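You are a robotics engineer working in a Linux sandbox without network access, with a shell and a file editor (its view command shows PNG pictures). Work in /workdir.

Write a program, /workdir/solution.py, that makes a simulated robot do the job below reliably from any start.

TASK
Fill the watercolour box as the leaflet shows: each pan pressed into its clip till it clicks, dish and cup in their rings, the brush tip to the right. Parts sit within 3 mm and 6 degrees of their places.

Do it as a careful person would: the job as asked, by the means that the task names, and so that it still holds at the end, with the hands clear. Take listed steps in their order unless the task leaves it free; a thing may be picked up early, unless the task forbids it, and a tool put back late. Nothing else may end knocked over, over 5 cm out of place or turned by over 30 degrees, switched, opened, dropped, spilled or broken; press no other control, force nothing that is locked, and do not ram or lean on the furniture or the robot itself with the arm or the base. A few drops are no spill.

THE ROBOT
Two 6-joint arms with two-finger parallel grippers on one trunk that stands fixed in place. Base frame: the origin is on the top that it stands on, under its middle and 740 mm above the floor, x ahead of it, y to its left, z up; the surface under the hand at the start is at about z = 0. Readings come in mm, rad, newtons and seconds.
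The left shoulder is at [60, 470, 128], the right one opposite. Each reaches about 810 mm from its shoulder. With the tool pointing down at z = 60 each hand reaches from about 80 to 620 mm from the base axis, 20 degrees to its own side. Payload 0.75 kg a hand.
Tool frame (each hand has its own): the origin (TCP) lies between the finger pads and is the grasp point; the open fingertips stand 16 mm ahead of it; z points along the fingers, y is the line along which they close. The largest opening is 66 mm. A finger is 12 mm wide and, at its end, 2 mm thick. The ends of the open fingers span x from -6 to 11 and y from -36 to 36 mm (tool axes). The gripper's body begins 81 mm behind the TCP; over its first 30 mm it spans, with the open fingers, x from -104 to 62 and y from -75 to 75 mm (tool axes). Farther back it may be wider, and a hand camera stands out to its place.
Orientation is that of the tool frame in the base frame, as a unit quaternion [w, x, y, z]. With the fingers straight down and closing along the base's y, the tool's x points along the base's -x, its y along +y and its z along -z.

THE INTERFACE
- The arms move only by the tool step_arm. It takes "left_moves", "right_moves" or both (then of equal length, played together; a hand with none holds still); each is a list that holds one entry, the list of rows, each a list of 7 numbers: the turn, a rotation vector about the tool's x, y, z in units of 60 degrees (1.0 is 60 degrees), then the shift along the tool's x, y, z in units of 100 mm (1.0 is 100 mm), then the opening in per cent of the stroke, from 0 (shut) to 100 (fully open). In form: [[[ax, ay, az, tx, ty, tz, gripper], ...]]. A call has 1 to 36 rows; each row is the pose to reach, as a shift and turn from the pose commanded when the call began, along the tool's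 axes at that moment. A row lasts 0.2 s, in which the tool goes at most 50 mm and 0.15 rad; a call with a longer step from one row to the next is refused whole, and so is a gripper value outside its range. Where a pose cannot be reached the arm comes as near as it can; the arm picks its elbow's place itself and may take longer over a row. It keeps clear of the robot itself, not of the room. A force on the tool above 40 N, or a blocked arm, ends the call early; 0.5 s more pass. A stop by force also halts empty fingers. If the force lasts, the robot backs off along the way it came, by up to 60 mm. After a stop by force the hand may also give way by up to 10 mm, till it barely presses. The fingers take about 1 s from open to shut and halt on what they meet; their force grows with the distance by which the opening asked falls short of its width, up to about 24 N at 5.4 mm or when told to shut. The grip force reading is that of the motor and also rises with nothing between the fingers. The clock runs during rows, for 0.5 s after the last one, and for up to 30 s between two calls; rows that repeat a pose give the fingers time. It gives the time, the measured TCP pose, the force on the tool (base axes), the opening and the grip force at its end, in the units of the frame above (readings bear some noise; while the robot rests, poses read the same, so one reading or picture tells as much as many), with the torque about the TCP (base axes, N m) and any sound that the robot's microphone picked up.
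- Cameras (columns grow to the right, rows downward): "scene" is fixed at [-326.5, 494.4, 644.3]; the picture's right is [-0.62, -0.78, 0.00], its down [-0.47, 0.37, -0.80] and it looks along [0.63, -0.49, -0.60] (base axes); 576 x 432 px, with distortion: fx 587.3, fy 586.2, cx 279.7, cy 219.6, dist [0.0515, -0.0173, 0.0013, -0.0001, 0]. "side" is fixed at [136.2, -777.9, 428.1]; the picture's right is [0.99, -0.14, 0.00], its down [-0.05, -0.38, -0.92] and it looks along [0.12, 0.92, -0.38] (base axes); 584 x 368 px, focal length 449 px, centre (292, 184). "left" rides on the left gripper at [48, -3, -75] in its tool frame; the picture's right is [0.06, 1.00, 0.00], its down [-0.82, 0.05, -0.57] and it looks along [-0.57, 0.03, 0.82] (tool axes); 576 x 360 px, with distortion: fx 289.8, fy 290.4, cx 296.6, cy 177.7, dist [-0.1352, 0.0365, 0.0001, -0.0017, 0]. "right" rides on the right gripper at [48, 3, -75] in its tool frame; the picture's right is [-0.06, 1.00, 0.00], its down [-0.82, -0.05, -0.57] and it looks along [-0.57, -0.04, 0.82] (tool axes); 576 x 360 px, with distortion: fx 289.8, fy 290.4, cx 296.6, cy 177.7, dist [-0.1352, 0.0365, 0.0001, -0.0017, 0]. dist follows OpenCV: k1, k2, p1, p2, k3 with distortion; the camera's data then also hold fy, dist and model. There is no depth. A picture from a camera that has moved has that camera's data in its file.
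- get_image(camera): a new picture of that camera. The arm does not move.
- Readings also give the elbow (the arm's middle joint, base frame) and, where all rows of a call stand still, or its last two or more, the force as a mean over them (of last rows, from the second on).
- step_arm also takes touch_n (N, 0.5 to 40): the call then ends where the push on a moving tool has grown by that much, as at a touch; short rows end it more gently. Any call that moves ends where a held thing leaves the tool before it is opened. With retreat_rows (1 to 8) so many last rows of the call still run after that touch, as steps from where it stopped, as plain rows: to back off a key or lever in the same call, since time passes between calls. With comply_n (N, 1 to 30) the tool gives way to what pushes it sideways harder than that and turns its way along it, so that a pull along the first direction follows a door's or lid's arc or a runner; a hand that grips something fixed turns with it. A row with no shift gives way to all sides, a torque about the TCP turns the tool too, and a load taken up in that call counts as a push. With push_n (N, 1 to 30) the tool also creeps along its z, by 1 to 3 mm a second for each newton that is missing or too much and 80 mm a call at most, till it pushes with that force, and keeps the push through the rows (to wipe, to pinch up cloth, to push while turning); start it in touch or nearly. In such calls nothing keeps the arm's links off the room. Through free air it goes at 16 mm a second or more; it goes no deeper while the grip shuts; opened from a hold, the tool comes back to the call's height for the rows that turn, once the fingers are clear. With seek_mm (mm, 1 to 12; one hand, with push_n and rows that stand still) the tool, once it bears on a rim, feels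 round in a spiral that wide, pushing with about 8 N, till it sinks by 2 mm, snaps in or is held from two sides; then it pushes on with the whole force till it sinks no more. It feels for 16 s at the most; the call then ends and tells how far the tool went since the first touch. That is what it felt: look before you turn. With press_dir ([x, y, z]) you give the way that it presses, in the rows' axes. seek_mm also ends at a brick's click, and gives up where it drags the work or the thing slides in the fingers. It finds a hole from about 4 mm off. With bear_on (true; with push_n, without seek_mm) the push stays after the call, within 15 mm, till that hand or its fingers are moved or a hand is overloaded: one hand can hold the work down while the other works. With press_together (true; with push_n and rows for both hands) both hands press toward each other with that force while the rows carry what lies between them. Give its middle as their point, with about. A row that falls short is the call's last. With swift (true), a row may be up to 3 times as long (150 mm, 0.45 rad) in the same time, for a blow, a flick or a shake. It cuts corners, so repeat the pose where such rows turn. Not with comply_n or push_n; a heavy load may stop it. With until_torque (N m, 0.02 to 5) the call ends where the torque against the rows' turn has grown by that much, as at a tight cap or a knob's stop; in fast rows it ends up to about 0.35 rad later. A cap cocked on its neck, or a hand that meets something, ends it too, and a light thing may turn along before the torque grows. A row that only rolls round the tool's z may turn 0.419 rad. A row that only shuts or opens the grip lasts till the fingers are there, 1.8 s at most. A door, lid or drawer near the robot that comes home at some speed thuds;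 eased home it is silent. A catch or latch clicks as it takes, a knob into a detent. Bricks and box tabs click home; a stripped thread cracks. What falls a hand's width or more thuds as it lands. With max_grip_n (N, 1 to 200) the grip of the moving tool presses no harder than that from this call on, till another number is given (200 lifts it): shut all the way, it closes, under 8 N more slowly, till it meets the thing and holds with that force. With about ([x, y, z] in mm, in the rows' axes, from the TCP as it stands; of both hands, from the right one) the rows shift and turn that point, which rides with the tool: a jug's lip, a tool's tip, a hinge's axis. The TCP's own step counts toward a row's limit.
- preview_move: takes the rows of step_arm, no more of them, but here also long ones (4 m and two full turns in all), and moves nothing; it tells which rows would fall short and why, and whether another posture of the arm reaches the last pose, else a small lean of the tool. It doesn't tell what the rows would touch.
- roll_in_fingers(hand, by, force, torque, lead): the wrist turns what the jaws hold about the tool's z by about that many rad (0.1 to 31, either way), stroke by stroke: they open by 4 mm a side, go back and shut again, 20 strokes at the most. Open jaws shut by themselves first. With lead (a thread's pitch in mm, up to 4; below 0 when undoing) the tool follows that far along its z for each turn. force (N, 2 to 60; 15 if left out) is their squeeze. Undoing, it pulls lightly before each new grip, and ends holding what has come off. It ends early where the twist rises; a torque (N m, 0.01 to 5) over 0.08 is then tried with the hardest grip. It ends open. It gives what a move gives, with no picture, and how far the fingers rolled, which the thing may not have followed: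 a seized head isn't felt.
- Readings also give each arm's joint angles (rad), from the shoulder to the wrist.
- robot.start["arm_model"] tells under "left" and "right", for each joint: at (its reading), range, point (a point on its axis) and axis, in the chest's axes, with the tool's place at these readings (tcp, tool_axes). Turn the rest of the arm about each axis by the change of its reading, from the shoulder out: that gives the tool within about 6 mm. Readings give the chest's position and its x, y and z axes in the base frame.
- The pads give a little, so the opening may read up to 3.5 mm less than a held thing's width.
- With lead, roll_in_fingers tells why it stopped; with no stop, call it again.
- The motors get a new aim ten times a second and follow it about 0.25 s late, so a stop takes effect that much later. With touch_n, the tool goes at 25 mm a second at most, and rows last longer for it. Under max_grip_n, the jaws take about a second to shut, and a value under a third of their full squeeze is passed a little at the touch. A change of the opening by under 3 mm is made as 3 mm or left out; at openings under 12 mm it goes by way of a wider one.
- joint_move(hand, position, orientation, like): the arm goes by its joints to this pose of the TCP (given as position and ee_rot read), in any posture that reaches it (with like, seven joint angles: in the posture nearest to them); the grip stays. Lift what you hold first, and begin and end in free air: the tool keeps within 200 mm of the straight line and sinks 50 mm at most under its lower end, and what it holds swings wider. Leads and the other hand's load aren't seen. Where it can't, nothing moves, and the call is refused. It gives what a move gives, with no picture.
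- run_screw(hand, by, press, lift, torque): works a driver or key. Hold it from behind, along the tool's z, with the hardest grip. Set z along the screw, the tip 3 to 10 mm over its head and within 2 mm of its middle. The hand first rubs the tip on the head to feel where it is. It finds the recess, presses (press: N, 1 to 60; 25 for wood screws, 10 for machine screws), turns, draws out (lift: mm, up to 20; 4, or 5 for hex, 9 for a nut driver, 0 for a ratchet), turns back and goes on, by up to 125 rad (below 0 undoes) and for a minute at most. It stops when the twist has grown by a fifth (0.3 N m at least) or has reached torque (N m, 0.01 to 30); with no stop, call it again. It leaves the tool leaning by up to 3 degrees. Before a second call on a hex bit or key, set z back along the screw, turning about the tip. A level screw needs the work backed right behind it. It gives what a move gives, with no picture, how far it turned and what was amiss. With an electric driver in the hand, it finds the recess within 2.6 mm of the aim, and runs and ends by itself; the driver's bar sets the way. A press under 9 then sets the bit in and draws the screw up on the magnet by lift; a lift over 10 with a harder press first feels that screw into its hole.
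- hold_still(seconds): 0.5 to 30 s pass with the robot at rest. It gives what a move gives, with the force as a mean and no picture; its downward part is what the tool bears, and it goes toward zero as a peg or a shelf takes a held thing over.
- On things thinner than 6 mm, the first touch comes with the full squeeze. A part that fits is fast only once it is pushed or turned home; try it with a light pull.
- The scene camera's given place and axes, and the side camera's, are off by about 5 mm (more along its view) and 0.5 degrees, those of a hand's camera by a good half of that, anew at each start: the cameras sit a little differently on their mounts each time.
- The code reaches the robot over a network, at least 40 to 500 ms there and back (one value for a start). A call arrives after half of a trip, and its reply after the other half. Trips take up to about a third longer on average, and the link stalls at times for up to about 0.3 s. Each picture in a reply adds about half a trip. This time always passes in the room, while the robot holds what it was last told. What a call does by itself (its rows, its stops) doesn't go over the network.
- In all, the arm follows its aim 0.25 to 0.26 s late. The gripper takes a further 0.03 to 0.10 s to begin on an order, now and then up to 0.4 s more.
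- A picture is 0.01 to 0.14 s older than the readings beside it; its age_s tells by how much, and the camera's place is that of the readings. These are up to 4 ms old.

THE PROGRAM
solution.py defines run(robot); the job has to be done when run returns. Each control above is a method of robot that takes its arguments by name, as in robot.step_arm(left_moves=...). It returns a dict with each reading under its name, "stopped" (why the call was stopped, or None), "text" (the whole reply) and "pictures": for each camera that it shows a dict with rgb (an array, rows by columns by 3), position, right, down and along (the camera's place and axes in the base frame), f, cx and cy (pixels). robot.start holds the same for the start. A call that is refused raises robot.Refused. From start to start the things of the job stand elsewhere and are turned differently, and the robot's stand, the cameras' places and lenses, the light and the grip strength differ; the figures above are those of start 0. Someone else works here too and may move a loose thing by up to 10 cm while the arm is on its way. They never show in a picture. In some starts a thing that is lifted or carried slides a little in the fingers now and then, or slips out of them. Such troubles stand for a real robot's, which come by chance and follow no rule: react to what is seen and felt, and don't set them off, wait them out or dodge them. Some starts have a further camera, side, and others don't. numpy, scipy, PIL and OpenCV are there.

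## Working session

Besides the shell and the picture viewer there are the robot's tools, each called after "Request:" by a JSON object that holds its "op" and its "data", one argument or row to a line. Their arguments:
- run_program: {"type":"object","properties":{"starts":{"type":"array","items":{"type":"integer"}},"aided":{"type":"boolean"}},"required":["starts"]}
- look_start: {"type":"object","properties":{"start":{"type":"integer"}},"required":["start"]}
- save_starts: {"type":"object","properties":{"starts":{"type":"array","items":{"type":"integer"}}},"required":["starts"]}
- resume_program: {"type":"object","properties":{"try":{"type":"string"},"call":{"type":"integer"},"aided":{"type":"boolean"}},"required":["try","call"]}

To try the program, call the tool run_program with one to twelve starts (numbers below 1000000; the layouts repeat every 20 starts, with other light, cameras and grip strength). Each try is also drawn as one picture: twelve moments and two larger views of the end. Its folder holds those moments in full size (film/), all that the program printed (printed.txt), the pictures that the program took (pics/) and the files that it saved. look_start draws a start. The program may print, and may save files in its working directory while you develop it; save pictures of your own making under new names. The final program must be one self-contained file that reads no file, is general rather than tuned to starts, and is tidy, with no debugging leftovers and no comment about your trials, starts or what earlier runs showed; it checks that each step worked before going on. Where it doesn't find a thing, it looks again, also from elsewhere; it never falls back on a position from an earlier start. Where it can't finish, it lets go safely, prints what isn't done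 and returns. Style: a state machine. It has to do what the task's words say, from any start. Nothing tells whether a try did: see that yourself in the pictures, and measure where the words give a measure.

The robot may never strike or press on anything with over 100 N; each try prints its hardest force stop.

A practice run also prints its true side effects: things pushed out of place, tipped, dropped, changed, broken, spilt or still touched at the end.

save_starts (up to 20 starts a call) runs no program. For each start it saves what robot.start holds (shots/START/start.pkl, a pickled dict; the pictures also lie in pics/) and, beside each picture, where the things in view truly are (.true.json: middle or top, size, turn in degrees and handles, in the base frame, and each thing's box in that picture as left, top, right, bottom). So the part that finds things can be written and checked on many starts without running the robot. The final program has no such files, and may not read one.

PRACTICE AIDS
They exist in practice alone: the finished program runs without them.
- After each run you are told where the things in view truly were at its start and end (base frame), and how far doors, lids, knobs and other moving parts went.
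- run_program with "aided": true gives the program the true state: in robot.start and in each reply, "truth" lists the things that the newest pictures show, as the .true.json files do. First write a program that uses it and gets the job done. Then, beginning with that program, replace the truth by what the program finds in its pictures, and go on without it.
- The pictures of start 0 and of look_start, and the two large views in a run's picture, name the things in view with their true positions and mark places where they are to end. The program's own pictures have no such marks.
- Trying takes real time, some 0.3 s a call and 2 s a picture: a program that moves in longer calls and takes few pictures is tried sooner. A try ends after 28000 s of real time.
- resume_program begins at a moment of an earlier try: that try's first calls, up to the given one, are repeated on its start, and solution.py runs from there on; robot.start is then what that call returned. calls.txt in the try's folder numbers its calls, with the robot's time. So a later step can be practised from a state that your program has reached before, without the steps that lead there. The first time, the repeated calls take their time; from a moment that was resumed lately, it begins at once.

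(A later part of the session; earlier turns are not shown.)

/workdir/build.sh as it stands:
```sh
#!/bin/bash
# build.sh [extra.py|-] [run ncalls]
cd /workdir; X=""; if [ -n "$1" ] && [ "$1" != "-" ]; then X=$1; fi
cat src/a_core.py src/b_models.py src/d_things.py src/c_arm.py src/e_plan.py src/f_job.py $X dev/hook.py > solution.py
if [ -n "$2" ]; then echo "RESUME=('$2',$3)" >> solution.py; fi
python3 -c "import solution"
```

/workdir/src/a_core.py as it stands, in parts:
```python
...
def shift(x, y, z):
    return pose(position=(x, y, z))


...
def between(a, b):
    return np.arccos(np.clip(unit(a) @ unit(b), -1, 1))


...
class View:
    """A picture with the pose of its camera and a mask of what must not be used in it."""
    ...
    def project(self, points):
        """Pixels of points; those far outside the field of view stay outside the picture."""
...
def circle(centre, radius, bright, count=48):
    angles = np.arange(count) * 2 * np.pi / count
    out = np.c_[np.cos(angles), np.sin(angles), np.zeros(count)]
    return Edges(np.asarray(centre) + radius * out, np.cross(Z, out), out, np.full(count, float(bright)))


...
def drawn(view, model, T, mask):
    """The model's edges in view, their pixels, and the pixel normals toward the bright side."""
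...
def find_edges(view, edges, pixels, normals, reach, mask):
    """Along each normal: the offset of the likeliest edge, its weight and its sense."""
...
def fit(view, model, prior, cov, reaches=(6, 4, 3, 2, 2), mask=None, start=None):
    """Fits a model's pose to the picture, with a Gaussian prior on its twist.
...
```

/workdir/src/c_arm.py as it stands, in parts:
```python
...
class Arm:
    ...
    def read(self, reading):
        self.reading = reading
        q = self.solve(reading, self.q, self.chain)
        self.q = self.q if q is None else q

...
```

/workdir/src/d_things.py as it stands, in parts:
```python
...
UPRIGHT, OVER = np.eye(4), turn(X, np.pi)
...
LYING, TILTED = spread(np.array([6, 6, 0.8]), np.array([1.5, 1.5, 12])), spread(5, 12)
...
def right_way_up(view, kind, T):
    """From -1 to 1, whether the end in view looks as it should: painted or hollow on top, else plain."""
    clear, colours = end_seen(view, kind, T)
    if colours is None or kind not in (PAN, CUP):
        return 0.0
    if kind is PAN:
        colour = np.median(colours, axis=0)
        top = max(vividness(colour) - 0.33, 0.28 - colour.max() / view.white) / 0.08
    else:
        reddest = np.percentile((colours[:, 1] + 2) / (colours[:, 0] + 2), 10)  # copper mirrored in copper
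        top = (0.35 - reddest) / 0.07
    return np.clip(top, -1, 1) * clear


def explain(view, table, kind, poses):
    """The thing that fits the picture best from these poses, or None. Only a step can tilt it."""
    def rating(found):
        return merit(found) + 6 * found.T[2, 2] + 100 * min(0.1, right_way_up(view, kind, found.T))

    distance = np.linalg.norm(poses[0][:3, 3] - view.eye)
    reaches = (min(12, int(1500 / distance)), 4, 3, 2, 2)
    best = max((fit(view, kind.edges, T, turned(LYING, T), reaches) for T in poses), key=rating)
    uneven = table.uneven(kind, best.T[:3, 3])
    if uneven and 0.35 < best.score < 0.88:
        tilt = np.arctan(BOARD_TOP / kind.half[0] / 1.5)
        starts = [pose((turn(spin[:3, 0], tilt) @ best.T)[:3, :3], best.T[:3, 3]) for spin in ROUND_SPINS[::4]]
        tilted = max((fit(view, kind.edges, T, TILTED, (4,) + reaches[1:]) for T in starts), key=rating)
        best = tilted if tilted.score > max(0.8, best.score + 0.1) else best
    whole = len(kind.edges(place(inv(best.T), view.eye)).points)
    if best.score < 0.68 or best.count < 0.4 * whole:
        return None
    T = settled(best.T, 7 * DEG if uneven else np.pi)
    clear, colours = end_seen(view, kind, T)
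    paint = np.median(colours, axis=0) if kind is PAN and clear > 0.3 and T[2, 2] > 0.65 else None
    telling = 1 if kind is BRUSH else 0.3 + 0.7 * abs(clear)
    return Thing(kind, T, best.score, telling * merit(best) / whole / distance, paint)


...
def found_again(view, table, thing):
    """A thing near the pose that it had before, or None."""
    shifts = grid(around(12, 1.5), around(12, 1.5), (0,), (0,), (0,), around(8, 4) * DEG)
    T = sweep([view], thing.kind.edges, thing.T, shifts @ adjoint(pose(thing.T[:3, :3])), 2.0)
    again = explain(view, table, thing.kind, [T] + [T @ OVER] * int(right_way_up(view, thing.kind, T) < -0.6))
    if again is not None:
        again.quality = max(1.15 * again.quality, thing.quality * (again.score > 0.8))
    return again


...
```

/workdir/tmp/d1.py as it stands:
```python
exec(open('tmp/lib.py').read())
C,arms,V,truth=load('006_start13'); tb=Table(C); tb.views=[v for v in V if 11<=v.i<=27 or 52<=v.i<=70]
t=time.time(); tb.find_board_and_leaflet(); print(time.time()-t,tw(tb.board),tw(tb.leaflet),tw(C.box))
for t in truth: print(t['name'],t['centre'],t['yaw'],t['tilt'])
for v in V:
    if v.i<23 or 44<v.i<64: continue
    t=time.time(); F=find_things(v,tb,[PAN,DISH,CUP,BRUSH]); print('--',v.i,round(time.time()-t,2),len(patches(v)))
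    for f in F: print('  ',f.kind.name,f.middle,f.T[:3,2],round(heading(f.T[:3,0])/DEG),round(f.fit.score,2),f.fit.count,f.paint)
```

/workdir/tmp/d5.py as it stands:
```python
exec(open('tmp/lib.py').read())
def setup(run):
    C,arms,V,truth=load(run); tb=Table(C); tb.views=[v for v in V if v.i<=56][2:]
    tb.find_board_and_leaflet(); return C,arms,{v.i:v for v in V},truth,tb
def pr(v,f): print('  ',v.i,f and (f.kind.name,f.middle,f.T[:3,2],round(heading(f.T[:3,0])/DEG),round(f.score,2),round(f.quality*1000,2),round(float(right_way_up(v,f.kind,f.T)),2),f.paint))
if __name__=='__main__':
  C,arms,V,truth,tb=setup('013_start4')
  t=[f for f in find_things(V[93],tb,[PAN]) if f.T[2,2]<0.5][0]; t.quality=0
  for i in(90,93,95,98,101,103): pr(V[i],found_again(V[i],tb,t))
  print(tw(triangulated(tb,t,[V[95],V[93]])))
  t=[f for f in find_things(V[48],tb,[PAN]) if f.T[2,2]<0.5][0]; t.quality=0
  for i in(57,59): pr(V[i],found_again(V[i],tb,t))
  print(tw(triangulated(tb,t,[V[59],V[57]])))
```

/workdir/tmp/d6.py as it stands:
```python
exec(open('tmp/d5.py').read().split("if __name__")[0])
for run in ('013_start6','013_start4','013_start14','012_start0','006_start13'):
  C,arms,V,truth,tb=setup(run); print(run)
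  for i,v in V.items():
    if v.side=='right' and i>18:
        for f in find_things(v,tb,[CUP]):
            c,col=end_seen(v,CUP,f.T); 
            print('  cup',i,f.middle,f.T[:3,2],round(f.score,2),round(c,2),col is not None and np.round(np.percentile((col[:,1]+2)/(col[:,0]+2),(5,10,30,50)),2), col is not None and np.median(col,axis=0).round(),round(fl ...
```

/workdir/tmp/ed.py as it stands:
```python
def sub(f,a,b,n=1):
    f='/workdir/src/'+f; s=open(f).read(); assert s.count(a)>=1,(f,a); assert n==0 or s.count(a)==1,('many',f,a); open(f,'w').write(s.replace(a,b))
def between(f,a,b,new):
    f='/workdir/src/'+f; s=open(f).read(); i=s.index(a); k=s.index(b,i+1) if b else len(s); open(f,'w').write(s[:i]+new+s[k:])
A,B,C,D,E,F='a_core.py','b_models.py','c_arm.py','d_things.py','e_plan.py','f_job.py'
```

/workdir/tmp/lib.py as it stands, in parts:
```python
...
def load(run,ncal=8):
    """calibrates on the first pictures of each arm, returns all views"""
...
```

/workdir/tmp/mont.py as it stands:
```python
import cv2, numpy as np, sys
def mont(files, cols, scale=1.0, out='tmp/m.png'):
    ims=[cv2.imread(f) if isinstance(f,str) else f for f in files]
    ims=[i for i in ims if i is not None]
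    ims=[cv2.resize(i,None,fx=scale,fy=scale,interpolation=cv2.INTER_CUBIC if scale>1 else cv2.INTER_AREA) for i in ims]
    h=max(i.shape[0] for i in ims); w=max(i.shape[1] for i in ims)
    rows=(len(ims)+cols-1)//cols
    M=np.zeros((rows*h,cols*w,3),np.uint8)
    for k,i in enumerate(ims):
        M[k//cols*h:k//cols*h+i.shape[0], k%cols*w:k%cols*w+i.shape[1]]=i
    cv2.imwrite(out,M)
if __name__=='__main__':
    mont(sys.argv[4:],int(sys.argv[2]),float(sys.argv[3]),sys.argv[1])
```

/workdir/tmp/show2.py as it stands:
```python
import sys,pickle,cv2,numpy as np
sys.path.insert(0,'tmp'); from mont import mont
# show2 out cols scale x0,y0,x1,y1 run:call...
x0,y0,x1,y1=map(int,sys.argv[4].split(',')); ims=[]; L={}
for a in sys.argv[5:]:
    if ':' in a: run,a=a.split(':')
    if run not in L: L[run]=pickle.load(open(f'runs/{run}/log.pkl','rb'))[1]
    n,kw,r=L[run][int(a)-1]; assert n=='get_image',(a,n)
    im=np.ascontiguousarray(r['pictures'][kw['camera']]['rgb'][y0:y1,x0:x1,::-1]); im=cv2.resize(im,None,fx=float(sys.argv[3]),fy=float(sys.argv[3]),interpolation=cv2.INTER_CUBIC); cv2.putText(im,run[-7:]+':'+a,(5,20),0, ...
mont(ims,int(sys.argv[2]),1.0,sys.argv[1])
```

```bash
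cd /workdir && export OMP_NUM_THREADS=1 OPENBLAS_NUM_THREADS=1 && cat > tmp/p4.py <<'EOF'
exec(open('tmp/ed.py').read())
sub(D,'''        top = (0.35 - reddest) / 0.07
''','''        darkest, brightest = np.percentile(colours[:, 0] + 1, (5, 90))
        top = max(0.35 - reddest, (0.6 - darkest / brightest) / 2) / 0.07
''')
EOF
python3 tmp/p4.py && sed -i 's/np.round(np.percentile((col\[:,1\]+2)\/(col\[:,0\]+2),(5,10,30,50)),2)/np.round(np.percentile(col[:,0],(5,10,50,90)),2)/' tmp/d6.py && python3 tmp/d6.py | grep -vE " 1.0$"; python3 tmp/show2.py tmp/a.png 3 1 0,0,576,360 013_start6:464 013_start4:559 013_start14:364 006_start13:37 013_start14:307 013_start14:28
```

```text
013_start6
013_start4
013_start14
  cup 22 [ 356.72 -435.17   16.5 ] [ 0.05 -1.   -0.  ] 0.94 -0.81 [ 96.26  99.63 108.33 118.17] [108.  51.  17.] 0.81
  cup 28 [ 356.68 -434.33   16.39] [ 0.07 -1.    0.  ] 0.99 -1.0 [ 97.66  98.69 124.44 134.09] [124.  57.  16.] 0.93
  cup 307 [ 356.48 -433.7    16.22] [ 0.07 -1.    0.  ] 0.99 -1.0 [ 99.33 100.93 123.78 139.9 ] [124.  61.  18.] 0.8
  cup 309 [ 356.94 -432.77   16.09] [-0.07  1.    0.  ] 0.94 -0.0 [ 70.33  72.67  89.96 124.33] [90. 45. 18.] -0.0
012_start0
006_start13
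```

View /workdir/tmp/a.png

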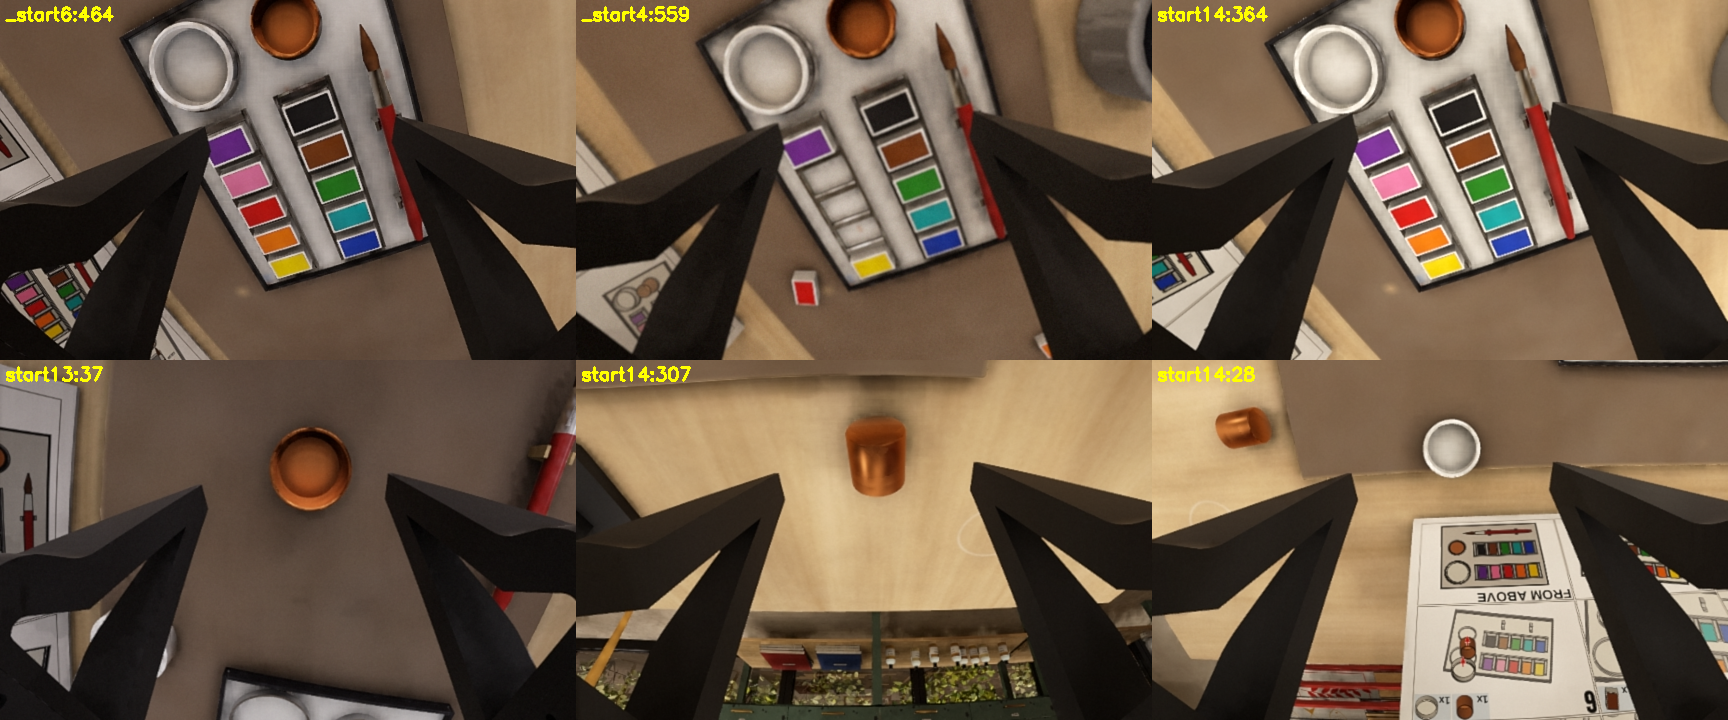

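```bash
cd /workdir && export OMP_NUM_THREADS=1 OPENBLAS_NUM_THREADS=1 && python3 tmp/d6.py | tail -8; sed -i 's/round(f.fit.score,2),f.fit.count/round(f.score,2),round(f.quality*1000,1)/' tmp/d1.py; python3 tmp/d1.py | grep -vE "^  *(dish|cup)" | tail -70
```

```text
  cup 320 [274.65 -62.82  35.4 ] [ 0. -0.  1.] 0.95 1.0 [17.47 21.99 42.36 66.21] [42. 12.  3.] 1.0
  cup 327 [273.73 -63.52  34.03] [ 0. -0.  1.] 0.73 1.0 [21.49 25.78 49.33 72.09] [49. 15.  3.] 1.0
006_start13
  cup 23 [ 345.17 -281.69   28.97] [-0. -0.  1.] 0.87 1.0 [30.18 30.8  42.42 54.26] [42.  6.  1.] 1.0
  cup 25 [ 344.31 -282.03   28.9 ] [-0. -0.  1.] 0.91 1.0 [26.5  27.26 50.76 75.94] [51. 11.  1.] 1.0
  cup 27 [ 344.01 -281.4    28.89] [-0. -0.  1.] 0.89 1.0 [22.35 23.07 46.4  66.21] [46. 12.  2.] 1.0
  cup 39 [ 344.43 -281.16   28.74] [ 0. -0.  1.] 0.93 1.0 [18.61 19.46 30.26 56.89] [30.  5.  1.] 1.0
  cup 43 [ 345.19 -281.81   29.04] [-0. -0.  1.] 0.94 1.0 [ 6.45  6.83 17.24 31.68] [17.  2.  0.] 1.0
paint pan [189.0, 154.0, 18.0] 8.0 0
paint pan [275.0, 109.0, 18.0] -120.0 0
enamel paint box [295.0, -40.0, 20.0] -90.0 0
watercolour ware board [320.0, -40.0, 12.0] -90.0 0
watercolour box leaflet [587.0, -93.0, 133.0] -92.0 0
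-- 23 2.68 21
   brush [ 222.87 -296.46   22.98] [-0. -0.  1.] 89 0.89 2.5 None
-- 25 1.61 63
   brush [ 222.22 -297.03   22.92] [ 0. -0.  1.] 90 0.9 3.0 None
-- 27 1.37 49
-- 30 0.61 56
-- 34 0.49 56
-- 37 0.89 28
-- 39 0.77 54
-- 41 1.18 11
   brush [ 222.52 -297.59   17.1 ] [-0. -0.  1.] 90 0.98 5.0 None
-- 43 0.88 37
   brush [ 222.59 -297.02   23.18] [0. 0. 1.] 90 0.95 5.7 None
-- 64 1.23 37
   pan [189.33 152.71  17.78] [ 0. -0.  1.] 98 1.0 3.2 [140.34  78.52  48.03]
   pan [175.53 289.33  12.65] [-0.57  0.    0.82] 49 1.0 3.2 [ 31.22 144.63 152.24]
   pan [127.02 205.9    5.57] [ 0. -0.  1.] 129 0.94 3.0 [250.04 128.84  38.11]
   pan [292.79 204.81  17.71] [0. 0. 1.] 47 0.99 2.8 [ 58.63 154.95  51.18]
   pan [275.1  106.94  17.92] [ 0. -0.  1.] 149 0.99 2.7 [40.67 36.73 38.35]
   pan [305.46 158.61  17.78] [-0. -0.  1.] 3 0.98 2.6 [253.26 239.56  27.51]
   pan [375.89 158.    17.93] [ 0. -0.  1.] -2 1.0 2.4 [ 53.27  82.94 216.69]
   pan [366.5  111.11  17.8 ] [-0. -0.  1.] 4 0.99 2.3 [233.26  40.02  37.2 ]
   pan [376.06 262.37  17.91] [0. 0. 1.] 176 0.97 2.3 [128.15  57.17 171.06]
-- 66 1.56 55
   pan [189.46 152.67  17.84] [ 0. -0.  1.] 97 0.99 3.5 [141.37  83.7   57.37]
   pan [175.07 289.64  10.92] [-0.57  0.    0.82] 49 1.0 3.4 [ 30.57 142.42 150.19]
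   pan [305.37 158.67  17.68] [-0. -0.  1.] 3 0.99 3.2 [254.03 231.99  31.63]
   pan [292.84 204.85  17.59] [0. 0. 1.] 47 0.96 3.1 [ 57.03 152.81  50.73]
   pan [376.01 262.28  17.85] [0. 0. 1.] 176 0.99 2.9 [122.95  52.2  165.61]
   pan [375.6 158.   17.8] [ 0. -0.  1.] 178 0.99 2.9 [ 48.37  77.74 210.54]
   pan [126.6  205.6    5.67] [-0. -0.  1.] 130 0.9 2.2 [242.51 119.54  20.53]
   pan [366.39 111.03  17.89] [ 0. -0.  1.] 5 0.99 2.1 [234.84  39.58  37.88]
   pan [152.84  50.3   14.92] [-1.   -0.08 -0.  ] 5 0.95 0.8 None
-- 68 0.47 66
   pan [292.94 204.46  17.78] [ 0. -0.  1.] 47 0.98 3.5 [ 62.1  155.75  57.11]
   pan [275.33 106.69  17.68] [-0. -0.  1.] 149 1.0 3.4 [67.16 62.52 66.6 ]
   pan [376.42 262.03  17.75] [0. 0. 1.] 176 1.0 3.3 [121.91  51.55 164.49]
   pan [375.66 157.84  17.84] [-0. -0.  1.] 178 0.99 3.2 [ 51.91  80.11 212.3 ]
   pan [305.77 158.42  17.48] [ 0. -0.  1.] 4 0.91 2.9 [253.85 233.52  37.11]
-- 70 0.25 34
   pan [376.39 262.01  17.75] [0. 0. 1.] 176 1.0 3.9 [111.87  45.36 153.43]
   pan [375.77 158.    17.76] [ 0. -0.  1.] 178 1.0 3.8 [ 54.31  79.47 204.71]
   pan [366.45 111.09  17.84] [ 0. -0.  1.] 5 0.99 3.5 [225.02  52.29  52.38]
-- 73 0.18 16
   pan [126.79 206.54   5.61] [0. 0. 1.] 129 1.0 7.4 [215.67 103.35  16.17]
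   pan [189.05 153.42  17.79] [-0.  0.  1.] 98 1.0 6.8 [110.71  59.73  33.63]
-- 75 0.88 46
   pan [126.55 206.76   6.05] [0. 0. 1.] 129 0.99 6.5 [242.23 123.99  40.68]
   pan [175.   289.53  14.18] [-0.61  0.01  0.79] 49 1.0 6.0 [ 28.   140.   147.74]
   pan [189.15 153.28  17.88] [ 0. -0.  1.] 98 0.99 5.0 [135.7   79.18  53.19]
-- 77 0.63 24
   pan [189.29 152.48  17.89] [-0. -0.  1.] 98 1.0 5.9 [118.28  60.6   29.66]
   pan [274.86 107.15  18.01] [-0.  0.  1.] 150 0.99 5.2 [43.67 39.54 40.87]
   pan [152.15  48.89   9.49] [ 1.    0.03 -0.  ] 92 1.0 2.1 None
-- 81 0.49 21
   pan [152.78  48.94   9.52] [-1.   -0.03 -0.  ] 92 0.86 4.5 None
-- 84 0.74 15
   pan [175.15 289.59  14.35] [-0.61  0.01  0.79] 49 1.0 7.0 [ 27.88 135.42 143.52]
   pan [189.28 153.8   18.06] [ 0. -0.  1.] 98 1.0 3.2 [141.86  85.93  62.63]
-- 86 0.86 10
   pan [174.99 289.15  13.89] [-0.61  0.02  0.79] 49 1.0 6.3 [ 23.49 128.2  135.67]
-- 89 1.39 51
   pan [275.19 107.53  17.67] [-0. -0.  1.] 149 1.0 7.4 [29.43 27.08 28.36]
   pan [190.19 152.75  17.66] [ 0. -0.  1.] 98 1.0 4.6 [119.33  60.95  28.11]
   pan [365.74 111.83  18.  ] [-0.  0.  1.] -175 1.0 3.3 [206.07  30.66  27.26]
```

```bash
cd /workdir && export OMP_NUM_THREADS=1 OPENBLAS_NUM_THREADS=1 && cat > tmp/d7.py <<'EOF'
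exec(open('tmp/d5.py').read().split("if __name__")[0])
cases={'013_start6':((376.2,-381.06),(22,24,28,358)),'013_start4':((291.06,-256.5),(504,506,508,512)),'013_start14':((352.7,-354),(323,325)),'012_start0':((393,-260.5),(22,24,26,309)),'006_start13':((344.2,-281),(23,25,27,37,39,43))}
out=[]
for run,(xy,ids) in cases.items():
  C,arms,V,truth,tb=setup(run)
  for i in ids: out.append((run,i,V[i].__dict__,xy))
pickle.dump(out,open('tmp/cups.pkl','wb'))
EOF
python3 tmp/d7.py && cat > tmp/d8.py <<'EOF'
exec(open('tmp/lib.py').read())
ims=[]
for run,i,d,xy in pickle.load(open('tmp/cups.pkl','rb')):
    v=View.__new__(View); v.__dict__=d; T=shift(*xy,29)
    f=fit(v,cup_edges,T,LYING,(8,4,3,2,2)); u=v.project(f.T[:3,3]).astype(int); r=int(290*32/np.linalg.norm(v.eye-T[:3,3]))
    print(run,i,f.T[:3,3],round(f.score,2),f.count,round(np.degrees(between(v.eye-T[:3,3],Z))))
    x0,y0=max(0,u[0]-r),max(0,u[1]-r); s=260/(2*r)
    im=cv2.resize(np.ascontiguousarray(v.raw[y0:y0+2*r,x0:x0+2*r,::-1]),None,fx=s,fy=s,interpolation=cv2.INTER_CUBIC); im=np.clip(im*1.5,0,255).astype(np.uint8)
    e,p,n=drawn(v,cup_edges,f.T,None); o,w,_=find_edges(v,e,p,n,2,None); med=np.median(o)
    for q,oo,ww in zip(p,o,w): cv2.circle(im,tuple(np.rint((q-[x0,y0]+.5)*s).astype(int).tolist()),1,(0,255,0) if ww>0 and abs(oo-med)<0.8 else (255,0,255),-1)
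    c=np.zeros((260,260,3),np.uint8); c[:im.shape[0],:im.shape[1]]=im[:260,:260]; cv2.putText(c,str(i),(3,15),0,0.5,(0,255,255),1); ims.append(c)
mont(ims,5,1.0,'tmp/a.png')
EOF
python3 tmp/d8.py
```

```text
013_start6 22 [ 379.05 -383.46   29.12] 0.99 173 54
013_start6 24 [ 378.01 -383.24   29.08] 0.99 120 46
013_start6 28 [ 375.71 -383.26   29.02] 0.98 88 29
013_start6 358 [ 376.21 -381.09   28.92] 0.78 70 7
013_start4 504 [ 291.25 -259.99   28.99] 0.89 154 44
013_start4 506 [ 291.12 -258.69   28.92] 0.97 87 30
013_start4 508 [ 290.76 -256.52   28.9 ] 0.79 71 9
013_start4 512 [ 291.05 -255.56   28.84] 0.93 84 3
013_start14 323 [ 352.59 -354.05   28.89] 1.0 90 10
013_start14 325 [ 352.87 -353.98   28.87] 0.78 70 4
012_start0 22 [ 395.67 -260.9    29.1 ] 0.98 170 54
012_start0 24 [ 394.29 -261.05   29.03] 0.92 160 44
012_start0 26 [ 393.46 -261.11   28.97] 0.98 88 29
012_start0 309 [ 392.63 -259.88   29.02] 0.79 71 4
006_start13 23 [ 345.14 -281.7    29.01] 0.88 151 37
006_start13 25 [ 344.26 -282.05   28.94] 0.92 83 26
006_start13 27 [ 343.97 -281.42   28.91] 0.87 78 16
006_start13 37 [ 344.17 -281.22   29.04] 0.72 65 2
006_start13 39 [ 344.37 -281.22   28.84] 0.92 83 28
006_start13 43 [ 345.36 -281.79   28.93] 0.94 161 57
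```

View /workdir/tmp/a.png

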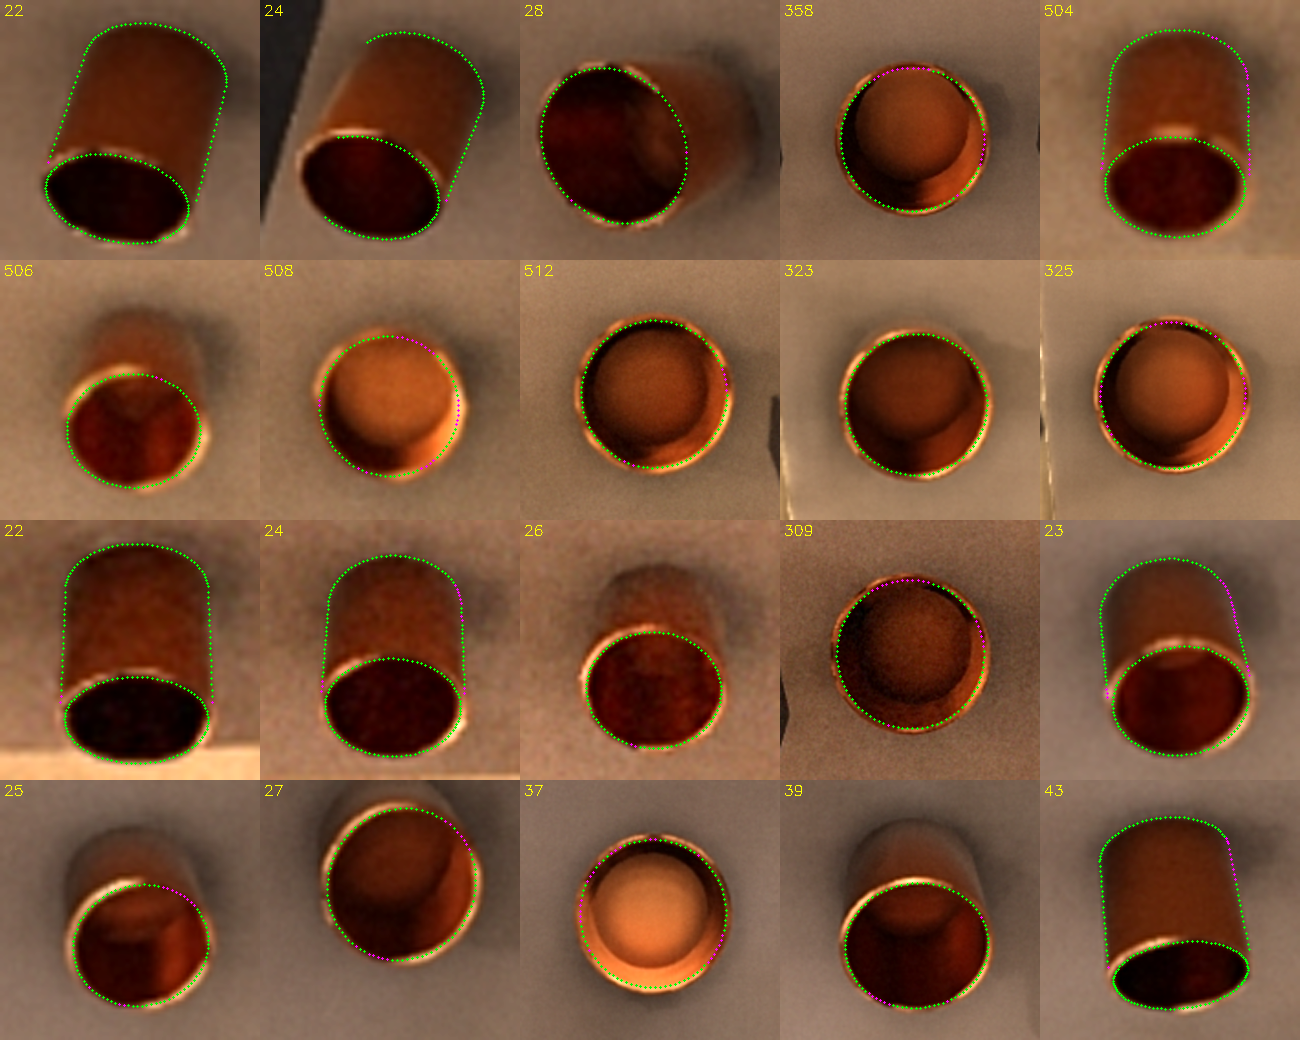

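```bash
cd /workdir && export OMP_NUM_THREADS=1 OPENBLAS_NUM_THREADS=1 && cat > tmp/p4.py <<'EOF'
exec(open('tmp/ed.py').read())
sub(D,"def explain(view, table, kind, poses):","def explain(view, table, kind, poses, least=0.68):")
sub(D,"if best.score < 0.68 or best.count < 0.4 * whole:","if best.score < least or best.count < 0.35 * whole:")
sub(D,"""    again = explain(view, table, thing.kind, [T] + [T @ OVER] * int(right_way_up(view, thing.kind, T) < -0.6))
""","""    poses = [T, T @ OVER] if right_way_up(view, thing.kind, T) < -0.6 else [T]
    again = explain(view, table, thing.kind, poses, 0.55)
""")
EOF
python3 tmp/p4.py && ./build.sh
```

```text
(no output)
```

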